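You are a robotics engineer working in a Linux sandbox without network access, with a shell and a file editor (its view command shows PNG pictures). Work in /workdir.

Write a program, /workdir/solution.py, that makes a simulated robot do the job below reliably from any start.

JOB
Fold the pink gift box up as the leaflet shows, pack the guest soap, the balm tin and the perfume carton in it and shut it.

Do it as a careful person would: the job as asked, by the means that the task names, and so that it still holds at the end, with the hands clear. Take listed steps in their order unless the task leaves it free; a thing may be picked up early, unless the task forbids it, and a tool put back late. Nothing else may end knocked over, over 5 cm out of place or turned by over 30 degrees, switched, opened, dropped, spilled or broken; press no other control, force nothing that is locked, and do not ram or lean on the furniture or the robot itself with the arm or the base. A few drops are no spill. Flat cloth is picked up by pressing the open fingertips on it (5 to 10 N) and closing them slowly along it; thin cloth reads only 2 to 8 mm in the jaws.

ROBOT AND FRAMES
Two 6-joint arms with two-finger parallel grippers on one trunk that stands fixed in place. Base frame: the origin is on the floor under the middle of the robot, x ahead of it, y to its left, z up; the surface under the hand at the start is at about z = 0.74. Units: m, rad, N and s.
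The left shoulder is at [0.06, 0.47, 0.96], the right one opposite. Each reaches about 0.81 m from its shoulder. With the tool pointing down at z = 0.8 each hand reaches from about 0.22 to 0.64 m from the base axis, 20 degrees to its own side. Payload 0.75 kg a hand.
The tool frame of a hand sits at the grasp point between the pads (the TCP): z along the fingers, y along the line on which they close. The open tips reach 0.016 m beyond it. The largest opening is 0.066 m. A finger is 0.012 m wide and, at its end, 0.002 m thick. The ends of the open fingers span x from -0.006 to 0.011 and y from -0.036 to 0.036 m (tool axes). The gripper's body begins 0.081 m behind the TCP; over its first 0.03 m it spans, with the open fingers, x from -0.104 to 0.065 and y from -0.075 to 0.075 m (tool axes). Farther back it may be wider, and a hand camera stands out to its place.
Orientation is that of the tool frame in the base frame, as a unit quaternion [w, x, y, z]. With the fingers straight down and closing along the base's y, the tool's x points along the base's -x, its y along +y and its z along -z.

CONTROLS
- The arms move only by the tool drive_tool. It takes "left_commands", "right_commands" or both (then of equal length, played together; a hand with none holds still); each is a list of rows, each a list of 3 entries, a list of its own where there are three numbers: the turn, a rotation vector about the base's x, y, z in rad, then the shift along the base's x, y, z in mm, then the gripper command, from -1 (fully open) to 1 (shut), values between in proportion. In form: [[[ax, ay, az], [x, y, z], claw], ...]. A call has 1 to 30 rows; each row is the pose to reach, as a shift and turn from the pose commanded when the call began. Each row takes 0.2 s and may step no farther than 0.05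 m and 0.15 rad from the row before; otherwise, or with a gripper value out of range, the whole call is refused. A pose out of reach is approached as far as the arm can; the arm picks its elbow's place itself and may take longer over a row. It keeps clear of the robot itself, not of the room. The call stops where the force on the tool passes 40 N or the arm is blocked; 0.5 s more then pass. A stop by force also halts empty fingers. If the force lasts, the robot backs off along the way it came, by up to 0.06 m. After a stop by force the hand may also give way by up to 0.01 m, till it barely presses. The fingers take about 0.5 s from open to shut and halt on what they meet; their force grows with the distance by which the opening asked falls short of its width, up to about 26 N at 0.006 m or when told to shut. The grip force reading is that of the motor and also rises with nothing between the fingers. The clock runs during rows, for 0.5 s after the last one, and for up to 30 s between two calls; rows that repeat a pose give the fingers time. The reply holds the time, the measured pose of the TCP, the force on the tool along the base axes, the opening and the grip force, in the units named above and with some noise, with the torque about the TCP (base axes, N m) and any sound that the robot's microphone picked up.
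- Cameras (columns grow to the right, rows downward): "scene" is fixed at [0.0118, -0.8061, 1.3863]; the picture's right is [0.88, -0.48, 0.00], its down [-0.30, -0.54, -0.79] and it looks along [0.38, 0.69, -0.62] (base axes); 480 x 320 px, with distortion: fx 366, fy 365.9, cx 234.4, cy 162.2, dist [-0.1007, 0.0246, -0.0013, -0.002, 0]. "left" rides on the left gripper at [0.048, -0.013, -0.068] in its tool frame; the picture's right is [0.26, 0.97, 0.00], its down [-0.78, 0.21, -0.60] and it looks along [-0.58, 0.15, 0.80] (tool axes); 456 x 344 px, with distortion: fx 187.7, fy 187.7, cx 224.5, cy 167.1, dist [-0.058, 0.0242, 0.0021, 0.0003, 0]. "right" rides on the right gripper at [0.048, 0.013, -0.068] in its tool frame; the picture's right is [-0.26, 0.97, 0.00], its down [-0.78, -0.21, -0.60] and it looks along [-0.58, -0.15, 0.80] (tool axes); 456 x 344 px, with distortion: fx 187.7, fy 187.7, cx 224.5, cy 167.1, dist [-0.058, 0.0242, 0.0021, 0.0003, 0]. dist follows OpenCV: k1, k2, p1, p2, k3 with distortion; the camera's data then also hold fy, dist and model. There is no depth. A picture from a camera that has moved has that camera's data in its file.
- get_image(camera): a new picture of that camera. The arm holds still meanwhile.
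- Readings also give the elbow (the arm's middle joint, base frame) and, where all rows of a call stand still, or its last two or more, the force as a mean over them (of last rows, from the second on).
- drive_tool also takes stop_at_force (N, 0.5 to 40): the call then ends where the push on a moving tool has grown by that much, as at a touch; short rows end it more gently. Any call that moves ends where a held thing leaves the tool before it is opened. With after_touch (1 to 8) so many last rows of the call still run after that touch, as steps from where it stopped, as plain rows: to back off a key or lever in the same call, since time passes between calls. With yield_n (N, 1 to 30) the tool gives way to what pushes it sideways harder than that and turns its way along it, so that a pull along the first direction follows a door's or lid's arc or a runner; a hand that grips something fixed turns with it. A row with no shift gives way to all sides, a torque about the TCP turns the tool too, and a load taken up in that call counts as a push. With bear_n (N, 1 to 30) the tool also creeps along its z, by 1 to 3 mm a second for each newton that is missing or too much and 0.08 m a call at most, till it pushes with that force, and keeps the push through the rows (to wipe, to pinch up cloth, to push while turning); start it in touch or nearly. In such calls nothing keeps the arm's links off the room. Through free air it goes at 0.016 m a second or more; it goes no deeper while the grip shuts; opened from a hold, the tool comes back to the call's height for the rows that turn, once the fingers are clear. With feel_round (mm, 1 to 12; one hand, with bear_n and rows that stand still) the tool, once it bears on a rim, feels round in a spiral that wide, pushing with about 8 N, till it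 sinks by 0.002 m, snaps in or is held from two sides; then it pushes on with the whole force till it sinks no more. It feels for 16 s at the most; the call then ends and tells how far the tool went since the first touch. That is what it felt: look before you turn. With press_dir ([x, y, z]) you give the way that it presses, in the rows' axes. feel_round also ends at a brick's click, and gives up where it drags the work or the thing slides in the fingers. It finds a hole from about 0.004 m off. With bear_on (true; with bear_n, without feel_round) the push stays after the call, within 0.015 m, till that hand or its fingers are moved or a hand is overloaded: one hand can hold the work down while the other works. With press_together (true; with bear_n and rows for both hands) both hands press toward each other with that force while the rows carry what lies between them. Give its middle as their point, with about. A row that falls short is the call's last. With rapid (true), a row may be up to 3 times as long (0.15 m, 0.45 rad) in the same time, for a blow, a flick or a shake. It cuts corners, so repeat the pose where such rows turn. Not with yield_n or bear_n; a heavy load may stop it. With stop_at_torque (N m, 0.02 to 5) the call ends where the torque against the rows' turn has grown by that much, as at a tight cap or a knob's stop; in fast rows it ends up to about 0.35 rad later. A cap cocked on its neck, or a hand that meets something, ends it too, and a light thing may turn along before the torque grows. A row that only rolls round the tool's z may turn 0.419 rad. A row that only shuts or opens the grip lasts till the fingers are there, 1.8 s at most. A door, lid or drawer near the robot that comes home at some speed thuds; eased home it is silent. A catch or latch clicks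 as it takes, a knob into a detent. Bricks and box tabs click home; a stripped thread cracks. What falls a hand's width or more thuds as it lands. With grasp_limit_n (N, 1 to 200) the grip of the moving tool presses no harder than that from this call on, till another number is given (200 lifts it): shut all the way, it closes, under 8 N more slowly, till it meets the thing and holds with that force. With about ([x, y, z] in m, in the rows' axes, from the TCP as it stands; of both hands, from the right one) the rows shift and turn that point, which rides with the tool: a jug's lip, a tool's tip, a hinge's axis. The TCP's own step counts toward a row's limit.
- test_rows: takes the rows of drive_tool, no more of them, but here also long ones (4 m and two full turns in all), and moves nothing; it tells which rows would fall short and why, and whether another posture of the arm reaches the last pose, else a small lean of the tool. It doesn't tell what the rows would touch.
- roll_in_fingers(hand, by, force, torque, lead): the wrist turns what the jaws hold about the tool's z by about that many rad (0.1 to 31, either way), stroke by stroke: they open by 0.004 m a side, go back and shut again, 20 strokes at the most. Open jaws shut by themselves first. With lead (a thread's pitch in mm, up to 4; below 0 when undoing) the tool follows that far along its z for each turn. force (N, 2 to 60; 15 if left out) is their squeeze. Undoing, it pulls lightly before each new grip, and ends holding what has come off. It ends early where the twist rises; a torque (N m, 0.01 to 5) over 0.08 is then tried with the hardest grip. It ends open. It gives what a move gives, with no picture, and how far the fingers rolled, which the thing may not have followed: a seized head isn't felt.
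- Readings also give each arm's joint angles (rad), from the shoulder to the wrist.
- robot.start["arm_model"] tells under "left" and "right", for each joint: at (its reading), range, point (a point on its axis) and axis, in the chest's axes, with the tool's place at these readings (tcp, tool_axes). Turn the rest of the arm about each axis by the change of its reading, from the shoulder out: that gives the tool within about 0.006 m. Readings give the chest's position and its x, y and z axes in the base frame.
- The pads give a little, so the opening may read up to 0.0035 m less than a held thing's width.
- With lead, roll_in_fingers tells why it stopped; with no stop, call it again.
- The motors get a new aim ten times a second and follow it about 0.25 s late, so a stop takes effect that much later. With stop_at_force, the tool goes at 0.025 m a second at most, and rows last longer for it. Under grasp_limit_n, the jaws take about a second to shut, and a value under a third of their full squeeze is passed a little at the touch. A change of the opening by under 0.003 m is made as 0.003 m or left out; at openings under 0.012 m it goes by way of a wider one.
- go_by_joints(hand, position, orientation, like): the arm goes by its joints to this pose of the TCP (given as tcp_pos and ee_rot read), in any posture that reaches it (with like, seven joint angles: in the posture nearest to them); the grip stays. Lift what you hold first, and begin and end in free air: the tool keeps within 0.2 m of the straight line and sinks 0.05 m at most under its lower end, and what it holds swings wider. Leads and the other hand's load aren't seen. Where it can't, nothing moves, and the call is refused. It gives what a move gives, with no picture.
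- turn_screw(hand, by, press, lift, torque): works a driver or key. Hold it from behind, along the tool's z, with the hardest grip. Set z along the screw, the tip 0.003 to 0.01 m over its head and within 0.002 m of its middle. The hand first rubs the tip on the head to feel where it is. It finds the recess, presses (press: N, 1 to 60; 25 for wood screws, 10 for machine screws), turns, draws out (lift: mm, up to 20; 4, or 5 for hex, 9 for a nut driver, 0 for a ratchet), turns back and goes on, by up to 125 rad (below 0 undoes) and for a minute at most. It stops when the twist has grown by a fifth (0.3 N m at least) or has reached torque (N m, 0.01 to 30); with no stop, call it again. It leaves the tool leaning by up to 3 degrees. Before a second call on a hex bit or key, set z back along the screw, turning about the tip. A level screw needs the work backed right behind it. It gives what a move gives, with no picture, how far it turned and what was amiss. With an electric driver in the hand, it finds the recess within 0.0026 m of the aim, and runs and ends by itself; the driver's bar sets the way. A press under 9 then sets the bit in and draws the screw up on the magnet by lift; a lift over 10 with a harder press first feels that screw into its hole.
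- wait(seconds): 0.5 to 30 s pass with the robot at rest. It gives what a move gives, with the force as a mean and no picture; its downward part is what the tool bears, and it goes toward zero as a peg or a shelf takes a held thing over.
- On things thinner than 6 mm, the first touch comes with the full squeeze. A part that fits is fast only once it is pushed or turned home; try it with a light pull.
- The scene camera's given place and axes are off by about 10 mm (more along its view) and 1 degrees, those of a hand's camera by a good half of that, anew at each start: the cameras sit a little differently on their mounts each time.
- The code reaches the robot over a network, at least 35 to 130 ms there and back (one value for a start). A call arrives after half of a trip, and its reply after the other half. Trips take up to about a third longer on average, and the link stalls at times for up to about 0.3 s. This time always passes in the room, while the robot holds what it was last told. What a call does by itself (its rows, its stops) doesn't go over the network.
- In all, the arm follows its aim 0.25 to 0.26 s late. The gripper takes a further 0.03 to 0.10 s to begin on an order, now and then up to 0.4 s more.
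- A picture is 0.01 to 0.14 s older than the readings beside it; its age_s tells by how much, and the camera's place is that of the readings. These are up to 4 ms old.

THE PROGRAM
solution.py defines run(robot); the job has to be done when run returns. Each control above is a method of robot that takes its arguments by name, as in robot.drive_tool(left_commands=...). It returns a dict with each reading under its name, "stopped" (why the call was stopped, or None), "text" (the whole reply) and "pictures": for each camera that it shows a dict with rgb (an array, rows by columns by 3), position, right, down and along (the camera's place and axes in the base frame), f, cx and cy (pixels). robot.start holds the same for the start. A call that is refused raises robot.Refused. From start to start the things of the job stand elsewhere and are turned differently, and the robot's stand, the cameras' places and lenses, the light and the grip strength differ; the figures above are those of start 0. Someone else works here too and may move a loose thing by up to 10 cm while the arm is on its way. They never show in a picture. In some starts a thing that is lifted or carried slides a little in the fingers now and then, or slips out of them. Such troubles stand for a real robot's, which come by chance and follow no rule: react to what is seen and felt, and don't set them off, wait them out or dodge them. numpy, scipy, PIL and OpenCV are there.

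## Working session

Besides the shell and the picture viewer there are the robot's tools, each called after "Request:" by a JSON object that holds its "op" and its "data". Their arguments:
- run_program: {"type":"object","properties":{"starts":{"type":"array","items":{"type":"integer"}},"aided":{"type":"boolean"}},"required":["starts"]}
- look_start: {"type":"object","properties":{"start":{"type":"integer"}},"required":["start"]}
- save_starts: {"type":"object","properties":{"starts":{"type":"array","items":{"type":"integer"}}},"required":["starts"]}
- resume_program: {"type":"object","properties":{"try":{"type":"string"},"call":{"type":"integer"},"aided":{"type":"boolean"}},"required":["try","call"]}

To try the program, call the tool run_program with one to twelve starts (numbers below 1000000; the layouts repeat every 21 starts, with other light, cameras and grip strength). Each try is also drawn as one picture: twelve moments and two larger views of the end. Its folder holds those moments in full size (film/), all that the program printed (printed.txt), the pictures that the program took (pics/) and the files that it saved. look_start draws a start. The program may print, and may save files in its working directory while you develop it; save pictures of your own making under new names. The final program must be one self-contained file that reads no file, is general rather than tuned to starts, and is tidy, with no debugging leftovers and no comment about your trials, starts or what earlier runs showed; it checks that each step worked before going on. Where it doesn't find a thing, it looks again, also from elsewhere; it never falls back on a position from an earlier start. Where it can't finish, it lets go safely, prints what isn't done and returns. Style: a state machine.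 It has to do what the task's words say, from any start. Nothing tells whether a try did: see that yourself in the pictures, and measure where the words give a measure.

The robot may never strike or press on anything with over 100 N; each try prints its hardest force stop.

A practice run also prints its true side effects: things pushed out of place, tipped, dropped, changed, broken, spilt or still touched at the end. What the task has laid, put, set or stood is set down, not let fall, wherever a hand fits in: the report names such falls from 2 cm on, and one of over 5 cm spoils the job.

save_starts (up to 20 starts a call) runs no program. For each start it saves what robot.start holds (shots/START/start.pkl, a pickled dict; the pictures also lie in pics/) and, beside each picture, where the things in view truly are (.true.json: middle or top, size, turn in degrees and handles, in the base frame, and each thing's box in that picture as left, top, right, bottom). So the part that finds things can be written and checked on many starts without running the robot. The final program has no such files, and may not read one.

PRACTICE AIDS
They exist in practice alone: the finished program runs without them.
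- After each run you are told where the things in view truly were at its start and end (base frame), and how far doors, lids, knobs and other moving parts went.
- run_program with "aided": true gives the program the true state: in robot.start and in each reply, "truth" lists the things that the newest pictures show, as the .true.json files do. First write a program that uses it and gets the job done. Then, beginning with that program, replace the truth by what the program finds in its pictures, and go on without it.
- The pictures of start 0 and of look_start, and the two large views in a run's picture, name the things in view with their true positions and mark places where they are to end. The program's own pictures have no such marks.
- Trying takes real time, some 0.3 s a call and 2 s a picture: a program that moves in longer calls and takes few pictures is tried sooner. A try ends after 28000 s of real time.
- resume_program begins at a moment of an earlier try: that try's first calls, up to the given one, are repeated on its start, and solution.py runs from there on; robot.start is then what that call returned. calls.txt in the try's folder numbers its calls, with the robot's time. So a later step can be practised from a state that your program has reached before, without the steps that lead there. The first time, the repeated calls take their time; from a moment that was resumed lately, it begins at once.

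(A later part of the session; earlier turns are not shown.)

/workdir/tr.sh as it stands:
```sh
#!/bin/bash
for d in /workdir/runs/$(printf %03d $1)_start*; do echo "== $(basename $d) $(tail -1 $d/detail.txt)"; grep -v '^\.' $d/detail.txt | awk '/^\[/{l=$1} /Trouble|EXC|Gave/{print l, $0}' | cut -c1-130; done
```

Request:
{"op": "run_program", "data": {"starts": [126,138,131,136,146,128,129,134,139], "aided": true}}

```text
start 126: the program ran to its end; ended at 985 s after 484 calls; force stops 0; side effects: none; picture: runs/075_start126/film.png
truly, at the start (base frame, m): pink gift box middle [0.307, -0.2, 0.741], turned -121.0 degrees; guest soap middle [0.366, 0.072, 0.749], turned 176.0 degrees; pink gift box inside top [0.308, -0.201, 0.743], turned -121.0 degrees; balm tin middle [0.474, -0.029, 0.749], turned 88.0 degrees; perfume carton middle [0.24, -0.457, 0.75], turned -96.0 degrees; pink gift box right lid wing middle [0.387, -0.361, 0.741], turned to 0.0 degrees (shut 90.0, open 0.0); pink gift box right back ear middle [0.317, -0.331, 0.741], turned to 0.0 degrees (shut 90.0, open 0.0); pink gift box left front ear middle [0.294, -0.068, 0.741], turned to -0.0 degrees (shut 90.0, open 0.0); pink gift box right side middle [0.252, -0.292, 0.741], turned to 0.0 degrees (shut 90.0, open 0.0); pink gift box lid middle [0.435, -0.276, 0.741], turned to -0.0 degrees (shut 90.0, open 0.0); pink gift box left side middle [0.362, -0.108, 0.741], turned to 0.0 degrees (shut 90.0, open 0.0); pink gift box back wall middle [0.373, -0.239, 0.741], turned to -0.0 degrees (shut 90.0, open 0.0); pink gift box lid flap middle [0.493, -0.311, 0.741], turned to 0.0 degrees (shut 90.0, open 0.0); pink gift box left back ear middle [0.427, -0.147, 0.741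], turned to 0.0 degrees (shut 90.0, open 0.0); pink gift box right front ear middle [0.184, -0.251, 0.741], turned to -0.0 degrees (shut 90.0, open 0.0); pink gift box front wall middle [0.24, -0.16, 0.741], turned to -0.0 degrees (shut 90.0, open 0.0)
truly, at the end (base frame, m): pink gift box inside top [0.375, -0.016, 0.743], turned 1.0 degrees; pink gift box wall top middle [0.375, -0.071, 0.782], turned to 94.8 degrees (shut 90.0, open 0.0); pink gift box front wall middle [0.375, -0.075, 0.762], turned to 89.3 degrees (shut 90.0, open 0.0); pink gift box inner wall middle [0.375, -0.067, 0.762], turned to 84.3 degrees (shut 90.0, open 0.0); pink gift box lid flap middle [0.375, -0.063, 0.762], turned to 84.2 degrees (shut 90.0, open 0.0); pink gift box back wall middle [0.374, 0.04, 0.762], turned to 87.1 degrees (shut 90.0, open 0.0); pink gift box left side middle [0.288, -0.018, 0.762], turned to 89.8 degrees (shut 90.0, open 0.0); pink gift box left lid wing middle [0.293, -0.013, 0.766], turned to 90.7 degrees (shut 90.0, open 0.0); pink gift box lid middle [0.375, -0.011, 0.781], turned to 95.0 degrees (shut 90.0, open 0.0); gift box leaflet middle [0.664, -0.313, 0.873], turned -98.0 degrees
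truly, parts that move: pink gift box right lid wing turns from 90 (shut) to 0 (open) degrees: 0 at the start, 0 to 172 on the way, 91.9 at the end; pink gift box right back ear turns from 90 (shut) to 0 (open) degrees: 0 at the start, -5.4 to 172 on the way, 89.3 at the end; pink gift box left front ear turns from 90 (shut) to 0 (open) degrees: -0 at the start, -5.7 to 146.6 on the way, 89.5 at the end; pink gift box right side turns from 90 (shut) to 0 (open) degrees: 0 at the start, 0 to 138 on the way, 89.8 at the end; pink gift box lid turns from 90 (shut) to 0 (open) degrees: -0 at the start, -1.9 to 95.8 on the way, 95 at the end; pink gift box left side turns from 90 (shut) to 0 (open) degrees: 0 at the start, 0 to 138.3 on the way, 89.8 at the end; pink gift box back wall turns from 90 (shut) to 0 (open) degrees: -0 at the start, -0.8 to 90.7 on the way, 87.1 at the end; pink gift box lid flap turns from 90 (shut) to 0 (open) degrees: 0 at the start, 0 to 127.7 on the way, 84.2 at the end
The box is folded, packed and shut.
calls 485 pics 144 cpu 14 clock 985.2

start 138: the program ran to its end; ended at 994 s after 491 calls; force stops 0; side effects: none; picture: runs/075_start138/film.png
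truly, at the start (base frame, m): pink gift box middle [0.299, -0.116, 0.741], turned -103.0 degrees; guest soap middle [0.307, 0.126, 0.749], turned -177.0 degrees; pink gift box inside top [0.3, -0.116, 0.743], turned -103.0 degrees; balm tin middle [0.4, 0.122, 0.749], turned -118.0 degrees; perfume carton middle [0.282, -0.335, 0.75], turned 27.0 degrees; pink gift box right back ear middle [0.348, -0.237, 0.741], turned to 0.0 degrees (shut 90.0, open 0.0); pink gift box right lid wing middle [0.424, -0.245, 0.741], turned to 0.0 degrees (shut 90.0, open 0.0); pink gift box right side middle [0.274, -0.22, 0.741], turned to 0.0 degrees (shut 90.0, open 0.0); pink gift box left side middle [0.323, -0.011, 0.741], turned to 0.0 degrees (shut 90.0, open 0.0); pink gift box back wall middle [0.374, -0.133, 0.741], turned to -0.0 degrees (shut 90.0, open 0.0); pink gift box lid middle [0.444, -0.15, 0.741], turned to -0.0 degrees (shut 90.0, open 0.0); pink gift box left back ear middle [0.398, -0.029, 0.741], turned to 0.0 degrees (shut 90.0, open 0.0); pink gift box left front ear middle [0.246, 0.007, 0.741], turned to -0.0 degrees (shut 90.0, open 0.0); gift box leaflet middle [0.613, -0.26, 0.873], turned -113.0 degrees; pink gift box right front ear middle [0.197, -0.202, 0.741], turned to -0.0 degrees (shut 90.0, open 0.0); pink gift box lid flap middle [0.51, -0.166, 0.741], turned to 0.0 degrees (shut 90.0, open 0.0)
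truly, at the end (base frame, m): pink gift box inside top [0.383, -0.013, 0.743], turned 0.0 degrees; pink gift box wall top middle [0.383, -0.068, 0.782], turned to 93.8 degrees (shut 90.0, open 0.0); gift box leaflet middle [0.613, -0.26, 0.873], turned -113.0 degrees; pink gift box front wall middle [0.383, -0.072, 0.762], turned to 89.3 degrees (shut 90.0, open 0.0); pink gift box inner wall middle [0.383, -0.065, 0.762], turned to 85.2 degrees (shut 90.0, open 0.0); pink gift box lid flap middle [0.383, -0.06, 0.761], turned to 83.5 degrees (shut 90.0, open 0.0); pink gift box back wall middle [0.384, 0.043, 0.762], turned to 87.1 degrees (shut 90.0, open 0.0); pink gift box left side middle [0.297, -0.014, 0.762], turned to 89.7 degrees (shut 90.0, open 0.0); pink gift box left lid wing middle [0.301, -0.009, 0.765], turned to 89.6 degrees (shut 90.0, open 0.0); pink gift box lid middle [0.383, -0.008, 0.78], turned to 95.8 degrees (shut 90.0, open 0.0)
truly, parts that move: pink gift box right back ear turns from 90 (shut) to 0 (open) degrees: 0 at the start, -4.4 to 172 on the way, 89.4 at the end; pink gift box right lid wing turns from 90 (shut) to 0 (open) degrees: 0 at the start, 0 to 172 on the way, 90.1 at the end; pink gift box right side turns from 90 (shut) to 0 (open) degrees: 0 at the start, 0 to 137.4 on the way, 89.7 at the end; pink gift box left side turns from 90 (shut) to 0 (open) degrees: 0 at the start, 0 to 138.1 on the way, 89.7 at the end; pink gift box back wall turns from 90 (shut) to 0 (open) degrees: -0 at the start, -0.9 to 90.7 on the way, 87.1 at the end; pink gift box lid turns from 90 (shut) to 0 (open) degrees: -0 at the start, -2 to 95.8 on the way, 95.8 at the end; pink gift box left back ear turns from 90 (shut) to 0 (open)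 degrees: 0 at the start, -5.4 to 172 on the way, 89.4 at the end; pink gift box left front ear turns from 90 (shut) to 0 (open) degrees: -0 at the start, -5.4 to 144 on the way, 89.5 at the end
The box is folded, packed and shut.
calls 492 pics 148 cpu 14 clock 993.8

start 131: the program ran to its end; ended at 986 s after 485 calls; force stops 0; side effects: none; picture: runs/075_start131/film.png
truly, at the start (base frame, m): pink gift box middle [0.309, -0.066, 0.741], turned -108.0 degrees; guest soap middle [0.419, 0.156, 0.749], turned -12.0 degrees; pink gift box inside top [0.311, -0.067, 0.743], turned -108.0 degrees; balm tin middle [0.328, 0.148, 0.749], turned 69.0 degrees; perfume carton middle [0.537, -0.248, 0.75], turned -30.0 degrees; pink gift box left side middle [0.342, 0.036, 0.741], turned to 0.0 degrees (shut 90.0, open 0.0); pink gift box left front ear middle [0.267, 0.06, 0.741], turned to -0.0 degrees (shut 90.0, open 0.0); pink gift box left back ear middle [0.415, 0.012, 0.741], turned to 0.0 degrees (shut 90.0, open 0.0); pink gift box front wall middle [0.236, -0.043, 0.741], turned to -0.0 degrees (shut 90.0, open 0.0); pink gift box wall top middle [0.213, -0.035, 0.741], turned to -0.0 degrees (shut 90.0, open 0.0); pink gift box right side middle [0.277, -0.168, 0.741], turned to 0.0 degrees (shut 90.0, open 0.0); pink gift box right back ear middle [0.35, -0.191, 0.741], turned to 0.0 degrees (shut 90.0, open 0.0); pink gift box left lid wing middle [0.483, -0.02, 0.741], turned to 0.0 degrees (shut 90.0, open 0.0); pink gift box back wall middle [0.383, -0.09, 0.741], turned to -0.0 degrees (shut 90.0, open 0.0); pink gift box inner wall middle [0.19, -0.028, 0.741], turned to -0.0 degrees (shut 90.0, open 0.0); pink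 gift box right lid wing middle [0.424, -0.205, 0.741], turned to 0.0 degrees (shut 90.0, open 0.0)
truly, at the end (base frame, m): pink gift box inside top [0.371, -0.013, 0.743], turned 1.0 degrees; pink gift box wall top middle [0.372, -0.068, 0.782], turned to 95.0 degrees (shut 90.0, open 0.0); pink gift box front wall middle [0.372, -0.072, 0.762], turned to 89.3 degrees (shut 90.0, open 0.0); pink gift box inner wall middle [0.372, -0.065, 0.762], turned to 84.0 degrees (shut 90.0, open 0.0); pink gift box left side middle [0.284, -0.016, 0.762], turned to 89.8 degrees (shut 90.0, open 0.0); pink gift box back wall middle [0.37, 0.043, 0.762], turned to 87.2 degrees (shut 90.0, open 0.0); pink gift box left lid wing middle [0.289, -0.011, 0.764], turned to 90.6 degrees (shut 90.0, open 0.0); pink gift box lid middle [0.371, -0.008, 0.779], turned to 96.4 degrees (shut 90.0, open 0.0)
truly, parts that move: pink gift box left side turns from 90 (shut) to 0 (open) degrees: 0 at the start, 0 to 138.3 on the way, 89.8 at the end; pink gift box left front ear turns from 90 (shut) to 0 (open) degrees: -0 at the start, -5.9 to 145.5 on the way, 89.5 at the end; pink gift box left back ear turns from 90 (shut) to 0 (open) degrees: 0 at the start, -5.9 to 172 on the way, 89.4 at the end; pink gift box front wall turns from 90 (shut) to 0 (open) degrees: -0 at the start, -0.1 to 90.4 on the way, 89.3 at the end; pink gift box wall top turns from 90 (shut) to 0 (open) degrees: -0 at the start, -0 to 136.6 on the way, 95 at the end; pink gift box right side turns from 90 (shut) to 0 (open) degrees: 0 at the start, 0 to 138.5 on the way, 90.4 at the end; pink gift box right back ear turns from 90 (shut) to 0 (open) degrees: 0 at the start, -5.9 to 172 on the way, 89.3 at the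 end; pink gift box left lid wing turns from 90 (shut) to 0 (open) degrees: 0 at the start, 0 to 172 on the way, 90.6 at the end
The box is folded, packed and shut.
calls 486 pics 147 cpu 15 clock 986.0

start 136: the program ran to its end; ended at 987 s after 488 calls; force stops 0; side effects: none; picture: runs/075_start136/film.png
truly, at the start (base frame, m): pink gift box middle [0.381, 0.038, 0.741], turned -75.0 degrees; guest soap middle [0.328, 0.26, 0.749], turned -46.0 degrees; pink gift box inside top [0.382, 0.038, 0.743], turned -75.0 degrees; balm tin middle [0.474, 0.261, 0.749], turned -102.0 degrees; perfume carton middle [0.353, -0.164, 0.75], turned -97.0 degrees; pink gift box right front ear middle [0.332, -0.086, 0.741], turned to -0.0 degrees (shut 90.0, open 0.0); pink gift box inner wall middle [0.26, 0.006, 0.741], turned to 0.0 degrees (shut 90.0, open 0.0); pink gift box wall top middle [0.283, 0.012, 0.741], turned to -0.0 degrees (shut 90.0, open 0.0); pink gift box left side middle [0.353, 0.141, 0.741], turned to 0.0 degrees (shut 90.0, open 0.0); pink gift box left back ear middle [0.428, 0.16, 0.741], turned to 0.0 degrees (shut 90.0, open 0.0); pink gift box front wall middle [0.306, 0.018, 0.741], turned to -0.0 degrees (shut 90.0, open 0.0); pink gift box right side middle [0.408, -0.066, 0.741], turned to 0.0 degrees (shut 90.0, open 0.0); pink gift box left front ear middle [0.277, 0.121, 0.741], turned to -0.0 degrees (shut 90.0, open 0.0); pink gift box left lid wing middle [0.503, 0.17, 0.741], turned to 0.0 degrees (shut 90.0, open 0.0); pink gift box right back ear middle [0.482, -0.046, 0.741], turned to 0.0 degrees (shut 90.0, open 0.0); pink gift box back wall middle [0.455, 0.057, 0.741], turned to -0.0 degrees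 (shut 90.0, open 0.0)
truly, at the end (base frame, m): pink gift box inside top [0.382, -0.016, 0.743], turned 0.0 degrees; pink gift box wall top middle [0.382, -0.072, 0.782], turned to 95.1 degrees (shut 90.0, open 0.0); pink gift box front wall middle [0.382, -0.075, 0.762], turned to 89.3 degrees (shut 90.0, open 0.0); pink gift box inner wall middle [0.382, -0.068, 0.762], turned to 83.9 degrees (shut 90.0, open 0.0); pink gift box lid flap middle [0.382, -0.063, 0.76], turned to 83.0 degrees (shut 90.0, open 0.0); pink gift box back wall middle [0.382, 0.04, 0.762], turned to 87.2 degrees (shut 90.0, open 0.0); pink gift box left side middle [0.295, -0.017, 0.762], turned to 89.8 degrees (shut 90.0, open 0.0); pink gift box left lid wing middle [0.3, -0.012, 0.764], turned to 90.5 degrees (shut 90.0, open 0.0); pink gift box lid middle [0.382, -0.011, 0.779], turned to 96.3 degrees (shut 90.0, open 0.0)
truly, parts that move: pink gift box right front ear turns from 90 (shut) to 0 (open) degrees: -0 at the start, -6.7 to 144.5 on the way, 89.5 at the end; pink gift box inner wall turns from 90 (shut) to 0 (open) degrees: 0 at the start, -1.3 to 107.7 on the way, 83.9 at the end; pink gift box wall top turns from 90 (shut) to 0 (open) degrees: -0 at the start, -0 to 139.6 on the way, 95.1 at the end; pink gift box left side turns from 90 (shut) to 0 (open) degrees: 0 at the start, 0 to 137.9 on the way, 89.8 at the end; pink gift box left back ear turns from 90 (shut) to 0 (open) degrees: 0 at the start, -5.3 to 172 on the way, 89.3 at the end; pink gift box front wall turns from 90 (shut) to 0 (open) degrees: -0 at the start, -0.1 to 90.6 on the way, 89.3 at the end; pink gift box right side turns from 90 (shut) to 0 (open) degrees: 0 at the start, 0 to 138.7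 on the way, 90.6 at the end; pink gift box left front ear turns from 90 (shut) to 0 (open) degrees: -0 at the start, -5.3 to 146.2 on the way, 89.5 at the end
The box is folded, packed and shut.
calls 489 pics 147 cpu 14 clock 987.3

start 146: the program ran to its end; ended at 1060 s after 509 calls; force stops 0; side effects: none; picture: runs/075_start146/film.png
truly, at the start (base frame, m): pink gift box middle [0.437, 0.001, 0.741], turned 76.0 degrees; guest soap middle [0.348, 0.232, 0.749], turned -121.0 degrees; pink gift box inside top [0.435, 0.001, 0.743], turned 76.0 degrees; balm tin middle [0.57, 0.226, 0.749], turned -61.0 degrees; perfume carton middle [0.319, -0.139, 0.75], turned 73.0 degrees; pink gift box right lid wing middle [0.314, 0.132, 0.741], turned to 0.0 degrees (shut 90.0, open 0.0); pink gift box right back ear middle [0.389, 0.123, 0.741], turned to 0.0 degrees (shut 90.0, open 0.0); pink gift box right side middle [0.463, 0.104, 0.741], turned to 0.0 degrees (shut 90.0, open 0.0); pink gift box left lid wing middle [0.266, -0.056, 0.741], turned to 0.0 degrees (shut 90.0, open 0.0); pink gift box left back ear middle [0.336, -0.084, 0.741], turned to 0.0 degrees (shut 90.0, open 0.0); pink gift box lid middle [0.292, 0.038, 0.741], turned to -0.0 degrees (shut 90.0, open 0.0); pink gift box back wall middle [0.362, 0.02, 0.741], turned to -0.0 degrees (shut 90.0, open 0.0); pink gift box lid flap middle [0.227, 0.054, 0.741], turned to -0.0 degrees (shut 90.0, open 0.0); pink gift box left side middle [0.41, -0.103, 0.741], turned to 0.0 degrees (shut 90.0, open 0.0); pink gift box right front ear middle [0.54, 0.085, 0.741], turned to -0.0 degrees (shut 90.0, open 0.0); pink gift box left front ear middle [0.487, -0.123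, 0.741], turned to -0.0 degrees (shut 90.0, open 0.0)
truly, at the end (base frame, m): pink gift box inside top [0.391, -0.035, 0.743], turned -1.0 degrees; pink gift box wall top middle [0.39, -0.09, 0.782], turned to 94.9 degrees (shut 90.0, open 0.0); pink gift box front wall middle [0.39, -0.094, 0.762], turned to 89.3 degrees (shut 90.0, open 0.0); pink gift box inner wall middle [0.39, -0.087, 0.762], turned to 84.1 degrees (shut 90.0, open 0.0); pink gift box left side middle [0.304, -0.036, 0.762], turned to 89.8 degrees (shut 90.0, open 0.0); pink gift box left lid wing middle [0.309, -0.03, 0.765], turned to 92.5 degrees (shut 90.0, open 0.0); pink gift box lid middle [0.391, -0.03, 0.779], turned to 96.2 degrees (shut 90.0, open 0.0)
truly, parts that move: pink gift box right lid wing turns from 90 (shut) to 0 (open) degrees: 0 at the start, 0 to 172 on the way, 91.2 at the end; pink gift box right back ear turns from 90 (shut) to 0 (open) degrees: 0 at the start, -5.5 to 172 on the way, 89.3 at the end; pink gift box right side turns from 90 (shut) to 0 (open) degrees: 0 at the start, 0 to 138.1 on the way, 89.8 at the end; pink gift box left lid wing turns from 90 (shut) to 0 (open) degrees: 0 at the start, 0 to 172 on the way, 92.5 at the end; pink gift box left back ear turns from 90 (shut) to 0 (open) degrees: 0 at the start, -5.1 to 172 on the way, 89.3 at the end; pink gift box lid turns from 90 (shut) to 0 (open) degrees: -0 at the start, -1.9 to 96.2 on the way, 96.2 at the end; pink gift box back wall turns from 90 (shut) to 0 (open) degrees: -0 at the start, -0.8 to 90.7 on the way, 87.2 at the end; pink gift box lid flap turns from 90 (shut) to 0 (open) degrees: -0 at the start, -0 to 121.2 on the way, 83.2 at the end
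The box is folded, packed and shut.
calls 510 pics 155 cpu 15 clock 1060.4

start 128: the program ran to its end; ended at 1008 s after 496 calls; force stops 0; side effects: none; picture: runs/075_start128/film.png
truly, at the start (base frame, m): pink gift box middle [0.441, 0.003, 0.741], turned 124.0 degrees; guest soap middle [0.304, 0.18, 0.749], turned -79.0 degrees; pink gift box inside top [0.44, 0.002, 0.743], turned 124.0 degrees; balm tin middle [0.49, 0.268, 0.749], turned 35.0 degrees; perfume carton middle [0.381, -0.351, 0.75], turned -114.0 degrees; pink gift box lid middle [0.317, -0.08, 0.741], turned to -0.0 degrees (shut 90.0, open 0.0); pink gift box back wall middle [0.377, -0.04, 0.741], turned to -0.0 degrees (shut 90.0, open 0.0); pink gift box lid flap middle [0.261, -0.118, 0.741], turned to 0.0 degrees (shut 90.0, open 0.0); pink gift box left lid wing middle [0.369, -0.162, 0.741], turned to 0.0 degrees (shut 90.0, open 0.0); pink gift box right lid wing middle [0.261, -0.001, 0.741], turned to 0.0 degrees (shut 90.0, open 0.0); pink gift box left back ear middle [0.437, -0.129, 0.741], turned to 0.0 degrees (shut 90.0, open 0.0); pink gift box right back ear middle [0.318, 0.049, 0.741], turned to 0.0 degrees (shut 90.0, open 0.0); pink gift box left side middle [0.501, -0.086, 0.741], turned to 0.0 degrees (shut 90.0, open 0.0); pink gift box right side middle [0.381, 0.092, 0.741], turned to 0.0 degrees (shut 90.0, open 0.0); pink gift box front wall middle [0.505, 0.046, 0.741], turned to -0.0 degrees (shut 90.0, open 0.0); pink gift box left front ear middle [0.566, -0.042, 0.741], turned to -0.0 degrees (shut 90.0, open 0.0)
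truly, at the end (base frame, m): pink gift box inside top [0.387, -0.035, 0.743], turned -1.0 degrees; pink gift box wall top middle [0.386, -0.091, 0.782], turned to 95.0 degrees (shut 90.0, open 0.0); pink gift box front wall middle [0.386, -0.094, 0.762], turned to 89.3 degrees (shut 90.0, open 0.0); pink gift box inner wall middle [0.386, -0.087, 0.762], turned to 84.0 degrees (shut 90.0, open 0.0); pink gift box left side middle [0.3, -0.036, 0.762], turned to 89.8 degrees (shut 90.0, open 0.0); pink gift box left lid wing middle [0.305, -0.03, 0.765], turned to 91.1 degrees (shut 90.0, open 0.0); pink gift box lid middle [0.387, -0.03, 0.78], turned to 95.9 degrees (shut 90.0, open 0.0)
truly, parts that move: pink gift box lid turns from 90 (shut) to 0 (open) degrees: -0 at the start, -2 to 96.4 on the way, 95.9 at the end; pink gift box back wall turns from 90 (shut) to 0 (open) degrees: -0 at the start, -1 to 90.7 on the way, 87.1 at the end; pink gift box lid flap turns from 90 (shut) to 0 (open) degrees: 0 at the start, 0 to 123.4 on the way, 83.5 at the end; pink gift box left lid wing turns from 90 (shut) to 0 (open) degrees: 0 at the start, 0 to 172 on the way, 91.1 at the end; pink gift box right lid wing turns from 90 (shut) to 0 (open) degrees: 0 at the start, 0 to 172 on the way, 91 at the end; pink gift box left back ear turns from 90 (shut) to 0 (open) degrees: 0 at the start, -5.9 to 172 on the way, 89.3 at the end; pink gift box right back ear turns from 90 (shut) to 0 (open) degrees: 0 at the start, -5.8 to 172 on the way, 89.3 at the end; pink gift box left side turns from 90 (shut) to 0 (open) degrees: 0 at the start, 0 to 138.4 on the way, 89.8 at the end
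The box is folded, packed and shut.
calls 497 pics 152 cpu 14 clock 1008.0

start 129: the program ran to its end; ended at 1016 s after 501 calls; force stops 0; side effects: none; picture: runs/075_start129/film.png
truly, at the start (base frame, m): pink gift box middle [0.411, -0.049, 0.741], turned 107.0 degrees; guest soap middle [0.396, 0.134, 0.749], turned -68.0 degrees; pink gift box inside top [0.41, -0.05, 0.743], turned 107.0 degrees; balm tin middle [0.521, 0.209, 0.749], turned 92.0 degrees; perfume carton middle [0.378, -0.267, 0.75], turned -158.0 degrees; pink gift box right side middle [0.379, 0.053, 0.741], turned to 0.0 degrees (shut 90.0, open 0.0); pink gift box right front ear middle [0.455, 0.076, 0.741], turned to -0.0 degrees (shut 90.0, open 0.0); pink gift box right back ear middle [0.306, 0.03, 0.741], turned to 0.0 degrees (shut 90.0, open 0.0); pink gift box right lid wing middle [0.238, -0.003, 0.741], turned to 0.0 degrees (shut 90.0, open 0.0); pink gift box front wall middle [0.485, -0.026, 0.741], turned to -0.0 degrees (shut 90.0, open 0.0); pink gift box lid middle [0.269, -0.094, 0.741], turned to -0.0 degrees (shut 90.0, open 0.0); pink gift box wall top middle [0.508, -0.019, 0.741], turned to -0.0 degrees (shut 90.0, open 0.0); pink gift box lid flap middle [0.205, -0.114, 0.741], turned to 0.0 degrees (shut 90.0, open 0.0); pink gift box left lid wing middle [0.296, -0.187, 0.741], turned to 0.0 degrees (shut 90.0, open 0.0); pink gift box inner wall middle [0.53, -0.012, 0.741], turned to 0.0 degrees (shut 90.0, open 0.0); pink gift box back wall middle [0.338, -0.073, 0.741], turned to -0.0 degrees (shut 90.0, open 0.0)
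truly, at the end (base frame, m): pink gift box inside top [0.385, -0.035, 0.743], turned -1.0 degrees; pink gift box wall top middle [0.385, -0.09, 0.782], turned to 93.6 degrees (shut 90.0, open 0.0); pink gift box front wall middle [0.385, -0.094, 0.762], turned to 89.3 degrees (shut 90.0, open 0.0); pink gift box inner wall middle [0.385, -0.086, 0.762], turned to 85.4 degrees (shut 90.0, open 0.0); pink gift box left side middle [0.299, -0.036, 0.762], turned to 89.8 degrees (shut 90.0, open 0.0); pink gift box left lid wing middle [0.304, -0.031, 0.765], turned to 91.6 degrees (shut 90.0, open 0.0); pink gift box lid middle [0.385, -0.03, 0.78], turned to 95.3 degrees (shut 90.0, open 0.0)
truly, parts that move: pink gift box right side turns from 90 (shut) to 0 (open) degrees: 0 at the start, 0 to 139.1 on the way, 89.9 at the end; pink gift box right front ear turns from 90 (shut) to 0 (open) degrees: -0 at the start, -7.2 to 141.5 on the way, 89.5 at the end; pink gift box right back ear turns from 90 (shut) to 0 (open) degrees: 0 at the start, -7.2 to 172 on the way, 92.5 at the end; pink gift box right lid wing turns from 90 (shut) to 0 (open) degrees: 0 at the start, 0 to 172 on the way, 91.9 at the end; pink gift box front wall turns from 90 (shut) to 0 (open) degrees: -0 at the start, -0.1 to 90.6 on the way, 89.3 at the end; pink gift box lid turns from 90 (shut) to 0 (open) degrees: -0 at the start, -1.9 to 95.3 on the way, 95.3 at the end; pink gift box wall top turns from 90 (shut) to 0 (open) degrees: -0 at the start, -0 to 114.1 on the way, 93.6 at the end; pink gift box lid flap turns from 90 (shut) to 0 (open) degrees: 0 at the start, 0 to 123.9 on the way, 84.2 at the end
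The box is folded, packed and shut.
calls 502 pics 151 cpu 15 clock 1016.2

start 134: the program ran to its end; ended at 1029 s after 510 calls; force stops 0; side effects: none; picture: runs/075_start134/film.png
truly, at the start (base frame, m): pink gift box middle [0.401, -0.006, 0.741], turned -50.0 degrees; guest soap middle [0.307, 0.18, 0.749], turned -173.0 degrees; pink gift box inside top [0.402, -0.004, 0.743], turned -50.0 degrees; balm tin middle [0.448, 0.268, 0.749], turned 65.0 degrees; perfume carton middle [0.517, -0.375, 0.75], turned -164.0 degrees; pink gift box left back ear middle [0.391, 0.126, 0.741], turned to 0.0 degrees (shut 90.0, open 0.0); pink gift box left lid wing middle [0.455, 0.166, 0.741], turned to 0.0 degrees (shut 90.0, open 0.0); pink gift box left side middle [0.332, 0.077, 0.741], turned to 0.0 degrees (shut 90.0, open 0.0); pink gift box right front ear middle [0.409, -0.138, 0.741], turned to -0.0 degrees (shut 90.0, open 0.0); pink gift box back wall middle [0.46, 0.044, 0.741], turned to -0.0 degrees (shut 90.0, open 0.0); pink gift box lid middle [0.515, 0.09, 0.741], turned to -0.0 degrees (shut 90.0, open 0.0); pink gift box inner wall middle [0.305, -0.086, 0.741], turned to 0.0 degrees (shut 90.0, open 0.0); pink gift box wall top middle [0.323, -0.07, 0.741], turned to -0.0 degrees (shut 90.0, open 0.0); pink gift box front wall middle [0.341, -0.055, 0.741], turned to -0.0 degrees (shut 90.0, open 0.0); pink gift box left front ear middle [0.271, 0.026, 0.741], turned to -0.0 degrees (shut 90.0, open 0.0); pink gift box right side middle [0.469, -0.088, 0.741], turned to 0.0 degrees (shut 90.0, open 0.0)
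truly, at the end (base frame, m): pink gift box inside top [0.366, -0.023, 0.743], turned -2.0 degrees; pink gift box wall top middle [0.364, -0.078, 0.782], turned to 95.1 degrees (shut 90.0, open 0.0); pink gift box front wall middle [0.364, -0.082, 0.762], turned to 89.3 degrees (shut 90.0, open 0.0); pink gift box inner wall middle [0.364, -0.075, 0.762], turned to 83.9 degrees (shut 90.0, open 0.0); pink gift box back wall middle [0.368, 0.033, 0.762], turned to 87.2 degrees (shut 90.0, open 0.0); pink gift box left side middle [0.28, -0.022, 0.762], turned to 89.8 degrees (shut 90.0, open 0.0); pink gift box lid middle [0.366, -0.018, 0.779], turned to 96.4 degrees (shut 90.0, open 0.0); pink gift box left lid wing middle [0.285, -0.016, 0.764], turned to 90.6 degrees (shut 90.0, open 0.0)
truly, parts that move: pink gift box left back ear turns from 90 (shut) to 0 (open) degrees: 0 at the start, -6.9 to 172 on the way, 89.4 at the end; pink gift box left lid wing turns from 90 (shut) to 0 (open) degrees: 0 at the start, 0 to 172 on the way, 90.6 at the end; pink gift box left side turns from 90 (shut) to 0 (open) degrees: 0 at the start, 0 to 139 on the way, 89.8 at the end; pink gift box right front ear turns from 90 (shut) to 0 (open) degrees: -0 at the start, -4.8 to 147.3 on the way, 89.5 at the end; pink gift box back wall turns from 90 (shut) to 0 (open) degrees: -0 at the start, -0.7 to 91.1 on the way, 87.2 at the end; pink gift box lid turns from 90 (shut) to 0 (open) degrees: -0 at the start, -1.9 to 96.5 on the way, 96.4 at the end; pink gift box inner wall turns from 90 (shut) to 0 (open) degrees: 0 at the start, 0 to 106.2 on the way, 83.9 at the end; pink gift box wall top turns from 90 (shut) to 0 (open) degrees: -0 at the start, -0 to 136.8 on the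 way, 95.1 at the end
The box is folded, packed and shut.
calls 511 pics 155 cpu 15 clock 1028.9

start 139: the program ran to its end; ended at 933 s after 456 calls; force stops 0; side effects: none; picture: runs/075_start139/film.png
truly, at the start (base frame, m): pink gift box middle [0.314, -0.008, 0.741], turned -85.0 degrees; guest soap middle [0.447, 0.28, 0.749], turned -50.0 degrees; pink gift box inside top [0.316, -0.008, 0.743], turned -85.0 degrees; balm tin middle [0.615, 0.125, 0.749], turned 126.0 degrees; perfume carton middle [0.336, -0.278, 0.75], turned -123.0 degrees; pink gift box right side middle [0.323, -0.114, 0.741], turned to 0.0 degrees (shut 90.0, open 0.0); pink gift box right back ear middle [0.399, -0.108, 0.741], turned to 0.0 degrees (shut 90.0, open 0.0); pink gift box right front ear middle [0.245, -0.121, 0.741], turned to -0.0 degrees (shut 90.0, open 0.0); pink gift box back wall middle [0.391, -0.001, 0.741], turned to -0.0 degrees (shut 90.0, open 0.0); pink gift box right lid wing middle [0.473, -0.091, 0.741], turned to 0.0 degrees (shut 90.0, open 0.0); pink gift box front wall middle [0.237, -0.014, 0.741], turned to -0.0 degrees (shut 90.0, open 0.0); pink gift box wall top middle [0.213, -0.016, 0.741], turned to -0.0 degrees (shut 90.0, open 0.0); pink gift box lid middle [0.463, 0.005, 0.741], turned to -0.0 degrees (shut 90.0, open 0.0); pink gift box inner wall middle [0.19, -0.018, 0.741], turned to -0.0 degrees (shut 90.0, open 0.0); pink gift box left side middle [0.305, 0.099, 0.741], turned to 0.0 degrees (shut 90.0, open 0.0); pink gift box left front ear middle [0.226, 0.092, 0.741], turned to -0.0 degrees (shut 90.0, open 0.0)
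truly, at the end (base frame, m): pink gift box inside top [0.387, -0.013, 0.743], turned 1.0 degrees; pink gift box wall top middle [0.388, -0.068, 0.782], turned to 94.1 degrees (shut 90.0, open 0.0); pink gift box front wall middle [0.388, -0.071, 0.762], turned to 89.3 degrees (shut 90.0, open 0.0); pink gift box inner wall middle [0.388, -0.064, 0.762], turned to 84.9 degrees (shut 90.0, open 0.0); pink gift box lid flap middle [0.388, -0.059, 0.761], turned to 83.5 degrees (shut 90.0, open 0.0); pink gift box back wall middle [0.386, 0.043, 0.762], turned to 87.2 degrees (shut 90.0, open 0.0); pink gift box left side middle [0.3, -0.016, 0.762], turned to 89.8 degrees (shut 90.0, open 0.0); pink gift box left lid wing middle [0.305, -0.01, 0.765], turned to 90.5 degrees (shut 90.0, open 0.0); pink gift box lid middle [0.387, -0.007, 0.78], turned to 95.9 degrees (shut 90.0, open 0.0)
truly, parts that move: pink gift box right side turns from 90 (shut) to 0 (open) degrees: 0 at the start, 0 to 138 on the way, 89.8 at the end; pink gift box right back ear turns from 90 (shut) to 0 (open) degrees: 0 at the start, -5.4 to 172 on the way, 89.5 at the end; pink gift box right front ear turns from 90 (shut) to 0 (open) degrees: -0 at the start, -5.4 to 147.1 on the way, 89.5 at the end; pink gift box back wall turns from 90 (shut) to 0 (open) degrees: -0 at the start, -0.6 to 91 on the way, 87.2 at the end; pink gift box right lid wing turns from 90 (shut) to 0 (open) degrees: 0 at the start, 0 to 172 on the way, 90.5 at the end; pink gift box front wall turns from 90 (shut) to 0 (open) degrees: -0 at the start, -0.1 to 90.4 on the way, 89.3 at the end; pink gift box wall top turns from 90 (shut) to 0 (open) degrees: -0 at the start, -0 to 138.2 on the way, 94.1 at the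 end; pink gift box lid turns from 90 (shut) to 0 (open) degrees: -0 at the start, -2 to 96 on the way, 95.9 at the end
The box is folded, packed and shut.
calls 457 pics 139 cpu 13 clock 932.5
```

```bash
cd /workdir; ./tr.sh 75; for d in runs/075_start*; do echo == $d; grep -E 'fold_on_lid:(2078|2080)' $d/detail.txt | sed 's/fold_on_lid://; s/w0.0//' | paste - - | cut -c1-190; done
```

```text
== 075_start126 calls 485 pics 144 cpu 14 clock 985.2
[50] Trouble at 'clear': stopped in row 6 (right hand): the held thing left the tool; the commanded pose is now the measured one
== 075_start128 calls 497 pics 152 cpu 14 clock 1008.0
[42] Trouble at 'clear': the guest soap isn't in the fingers
== 075_start129 calls 502 pics 151 cpu 15 clock 1016.2
[32] Trouble at 'clear': the balm tin isn't in the fingers
== 075_start131 calls 486 pics 147 cpu 15 clock 986.0
== 075_start134 calls 511 pics 155 cpu 15 clock 1028.9
[42] Trouble at 'clear': stopped in row 9 (left hand): the held thing left the tool; the commanded pose is now the measured one
== 075_start136 calls 489 pics 147 cpu 14 clock 987.3
== 075_start138 calls 492 pics 148 cpu 14 clock 993.8
[403] Trouble at 'pack': the guest soap isn't in the fingers
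== 075_start139 calls 457 pics 139 cpu 13 clock 932.5
== 075_start146 calls 510 pics 155 cpu 15 clock 1060.4
[436] Trouble at 'pack': the perfume carton isn't in the fingers
== runs/075_start126
.359 2078 l[-25.3 117.8 15.8] e[-1.3 0.7 -0.8]  | @=(344,46,-89) tilt=10	.362 2080 l[-24.7 118.5 2.5] e[-0.7 0. -1.2]  | @=(347,46,-89) tilt=22 lid=0 w+=13
.372 2078 r[26.4 117.5 10.4] e[2.4 0.4 -6.1]  | @=(346,46,-89) tilt=15	.375 2080 r[23.7 118. 3.2] e[-0.3 -0.5 -0.4]  | @=(348,46,-89) tilt=22 w-=12
.398 2078 r[1.9 115.4 8.9] e[-0.6 -3.1 -8.5]  | @=(383,-10,1) tilt=17	.401 2080 r[2.7 120.6 5.3] e[0.2 0.6 1.7]  | @=(386,-6,2) tilt=22 lid=2 flap=9
== runs/075_start128
.373 2078 l[-25.5 117.9 15.2] e[-1.5 0.9 -1.5]  | @=(351,-7,-90) tilt=12	.376 2080 l[-23.8 120.1 3.3] e[0.2 1.6 -0.5]  | @=(354,-7,-91) tilt=23 lid=0 w+=17
.386 2078 r[26.5 118.1 15. ] e[2.5 1. -1.2]  | @=(351,-7,-91) tilt=12	.389 2080 r[24.8 118.6 3.6] e[0.8 0.1 0.3]  | @=(354,-7,-91) tilt=23 w-=10
.412 2078 r[1.8 116.5 11.8] e[-0.7 -2. -5.3]  | @=(394,-34,-1) tilt=15	.415 2080 r[3.1 118.8 4.9] e[0.6 -1.2 1.5]  | @=(395,-31,0) tilt=22 lid=2 flap=9
== runs/075_start129
.378 2078 l[-26.8 116.5 10.8] e[-2.8 -0.6 -6.2]  | @=(391,-1,-90) tilt=13	.381 2080 l[-24.4 118.6 4.6] e[-0.4 0.1 0.4]  | @=(393,-1,-90) tilt=19 lid=0 w+=4
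.391 2078 r[26.2 116.5 12.4] e[2.2 -0.6 -4.9]  | @=(391,-2,-90) tilt=12	.394 2080 r[24.9 118.8 5.2] e[0.9 0.3 0.9]  | @=(394,-2,-89) tilt=19 w-=9
.417 2078 r[2.4 116.3 12.8] e[-0.1 -2.2 -5.2]  | @=(397,-32,0) tilt=10	.420 2080 r[3. 118.5 3.8] e[0.5 -1.5 -0.6]  | @=(398,-28,0) tilt=19 lid=2 flap=10
== runs/075_start131
.362 2078 l[-26. 116. 11.2] e[-2. -1.1 -5.7]  | @=(381,-12,-89) tilt=14	.365 2080 l[-23.2 117.7 4.4] e[0.8 -0.8 0.4]  | @=(384,-12,-90) tilt=22 lid=1 w+=16
.375 2078 r[25.8 117.8 13. ] e[1.8 0.7 -5. ]  | @=(382,-12,-90) tilt=14	.378 2080 r[24.4 118.1 3.9] e[0.4 -0.4 -1.2]  | @=(385,-13,-90) tilt=21 w-=13
.401 2078 r[1.7 115.1 11.1] e[-0.8 -3.4 -7.7]  | @=(379,-9,1) tilt=15	.404 2080 r[2.7 120. 5.3] e[0.2 0. 0.2]  | @=(380,-5,1) tilt=21 flap=9
== runs/075_start134
.386 2078 l[-27. 116.3 11.8] e[-3. -0.8 -5.7]  | @=(382,-22,-90) tilt=15	.389 2080 l[-24.3 117.7 4.3] e[-0.3 -0.8 -0.3]  | @=(384,-22,-90) tilt=21 lid=0 w+=12
.399 2078 r[25.6 117.6 14.8] e[1.6 0.5 -1.8]  | @=(382,-22,-90) tilt=12	.402 2080 r[24.8 118.2 3.5] e[0.8 -0.3 -0.2]  | @=(385,-22,-90) tilt=22 w-=9
.425 2078 r[1.8 116.3 11.9] e[-0.7 -2.2 -5.6]  | @=(378,-17,-1) tilt=14	.428 2080 r[2.2 120.7 5.9] e[-0.3 0.7 2.2]  | @=(379,-14,-1) tilt=22 lid=2 flap=10
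== runs/075_start136
.365 2078 l[-27.2 117. 13.6] e[-3.2 -0.1 -3.2]  | @=(364,-15,-90) tilt=13	.368 2080 l[-23.2 118.9 4.4] e[0.8 0.4 0.5]  | @=(368,-15,-91) tilt=22 lid=1 w+=18
.378 2078 r[26.3 118.5 16.7] e[2.3 1.4 0.1]  | @=(365,-14,-91) tilt=11	.381 2080 r[25.2 118.3 3.1] e[1.2 -0.2 -0.7]  | @=(368,-14,-91) tilt=22 w-=12
.404 2078 r[1.6 114.4 10.2] e[-0.9 -4.1 -7.3]  | @=(382,-13,-1) tilt=17	.407 2080 r[2.9 119.3 4.9] e[0.4 -0.7 1.1]  | @=(385,-9,-1) tilt=21 flap=9
== runs/075_start138
.353 2078 l[-25.2 117.8 16.8] e[-1.2 0.7 0.2]  | @=(319,78,-89) tilt=8	.356 2080 l[-25. 118.8 2.9] e[-1. 0.3 -0.9]  | @=(323,78,-89) tilt=21 lid=0 w+=11
.366 2078 r[26.1 117.3 10.7] e[2.1 0.2 -6.4]  | @=(321,77,-89) tilt=14	.369 2080 r[24.7 119.2 3.8] e[0.7 0.7 -0.5]  | @=(324,77,-89) tilt=21 w-=12
.392 2078 r[2.9 116.5 10.1] e[0.4 -2. -8. ]  | @=(388,-8,1) tilt=14	.395 2080 r[3.2 120.4 4.3] e[0.7 0.4 0. ]  | @=(390,-4,1) tilt=20 lid=2 flap=10
== runs/075_start139
.333 2078 l[-26.1 116.8 12.2] e[-2.1 -0.3 -4.7]  | @=(401,1,-90) tilt=14	.336 2080 l[-25.2 118.9 3.1] e[-1.2 0.4 -0.9]  | @=(405,0,-90) tilt=22 lid=0 w+=17
.346 2078 r[25.7 116.5 10.1] e[1.7 -0.6 -5.9]  | @=(403,-1,-90) tilt=15	.349 2080 r[24. 117.1 2.1] e[0. -1.4 -1. ]  | @=(406,-1,-90) tilt=22 w-=8
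.372 2078 r[1.3 116. 9.4] e[-1.2 -2.5 -7.4]  | @=(389,-11,1) tilt=17	.375 2080 r[1.2 120.4 3.9] e[-1.3 0.4 0.7]  | @=(391,-7,1) tilt=22 lid=2 flap=8
== runs/075_start146
.371 2078 l[-26.5 115.2 11.9] e[-2.5 -1.9 -5.7]  | @=(388,-3,-90) tilt=14	.374 2080 l[-24.2 117. 4.1] e[-0.2 -1.5 -0.6]  | @=(390,-3,-91) tilt=22 lid=0 w+=15
.384 2078 r[25.3 114.8 10.3] e[1.3 -2.3 -6.9]  | @=(388,-3,-91) tilt=15	.387 2080 r[24.3 117.7 3.7] e[0.3 -0.8 -0.6]  | @=(390,-3,-91) tilt=22 w-=15
.410 2078 r[0.6 117.2 11.4] e[-1.9 -1.3 -6.6]  | @=(397,-30,-1) tilt=15	.413 2080 r[1.5 120.4 4.9] e[-1. 0.4 0.6]  | @=(398,-27,0) tilt=22 lid=2 flap=11
```

```bash
cd /workdir && cat mont.py; for d in runs/075_start*; do echo $d $(grep -E 'LOOK.* flap [0-9]' $d/detail.txt | head -1 | sed 's/.*flap/flap/' | cut -c1-14); done; python3 mont.py view/ends75.png 3 1 runs/075_start*/film/11_*.png
```

```text
import sys, cv2, numpy as np
def mont(files, out, cols=3, scale=1.0, label=True):
    ims=[]
    for f in files:
        im=cv2.imread(f) if isinstance(f,str) else f
        if scale!=1: im=cv2.resize(im,None,fx=scale,fy=scale,interpolation=cv2.INTER_CUBIC if scale>1 else cv2.INTER_AREA)
        if label and isinstance(f,str):
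            cv2.putText(im,f[-28:],(3,12),cv2.FONT_HERSHEY_SIMPLEX,0.4,(0,255,255),1)
        ims.append(im)
    h=max(i.shape[0] for i in ims); w=max(i.shape[1] for i in ims)
    rows=(len(ims)+cols-1)//cols
    M=np.zeros((rows*h,cols*w,3),np.uint8)
    for k,i in enumerate(ims):
        r,c=divmod(k,cols); M[r*h:r*h+i.shape[0],c*w:c*w+i.shape[1]]=i
    cv2.imwrite(out,M)
if __name__=='__main__':
    mont(sys.argv[4:],sys.argv[1],int(sys.argv[2]),float(sys.argv[3]))
runs/075_start126 flap 66/64 w+
runs/075_start128 flap 65/62 w+
runs/075_start129 flap 66/62 be+
runs/075_start131 flap 64/61 be+
runs/075_start134 flap 64/61 be+
runs/075_start136 flap 65/62 w+
runs/075_start138 flap 63/59 w+
runs/075_start139 flap 62/61 be-
runs/075_start146 flap 63/61 w+
```

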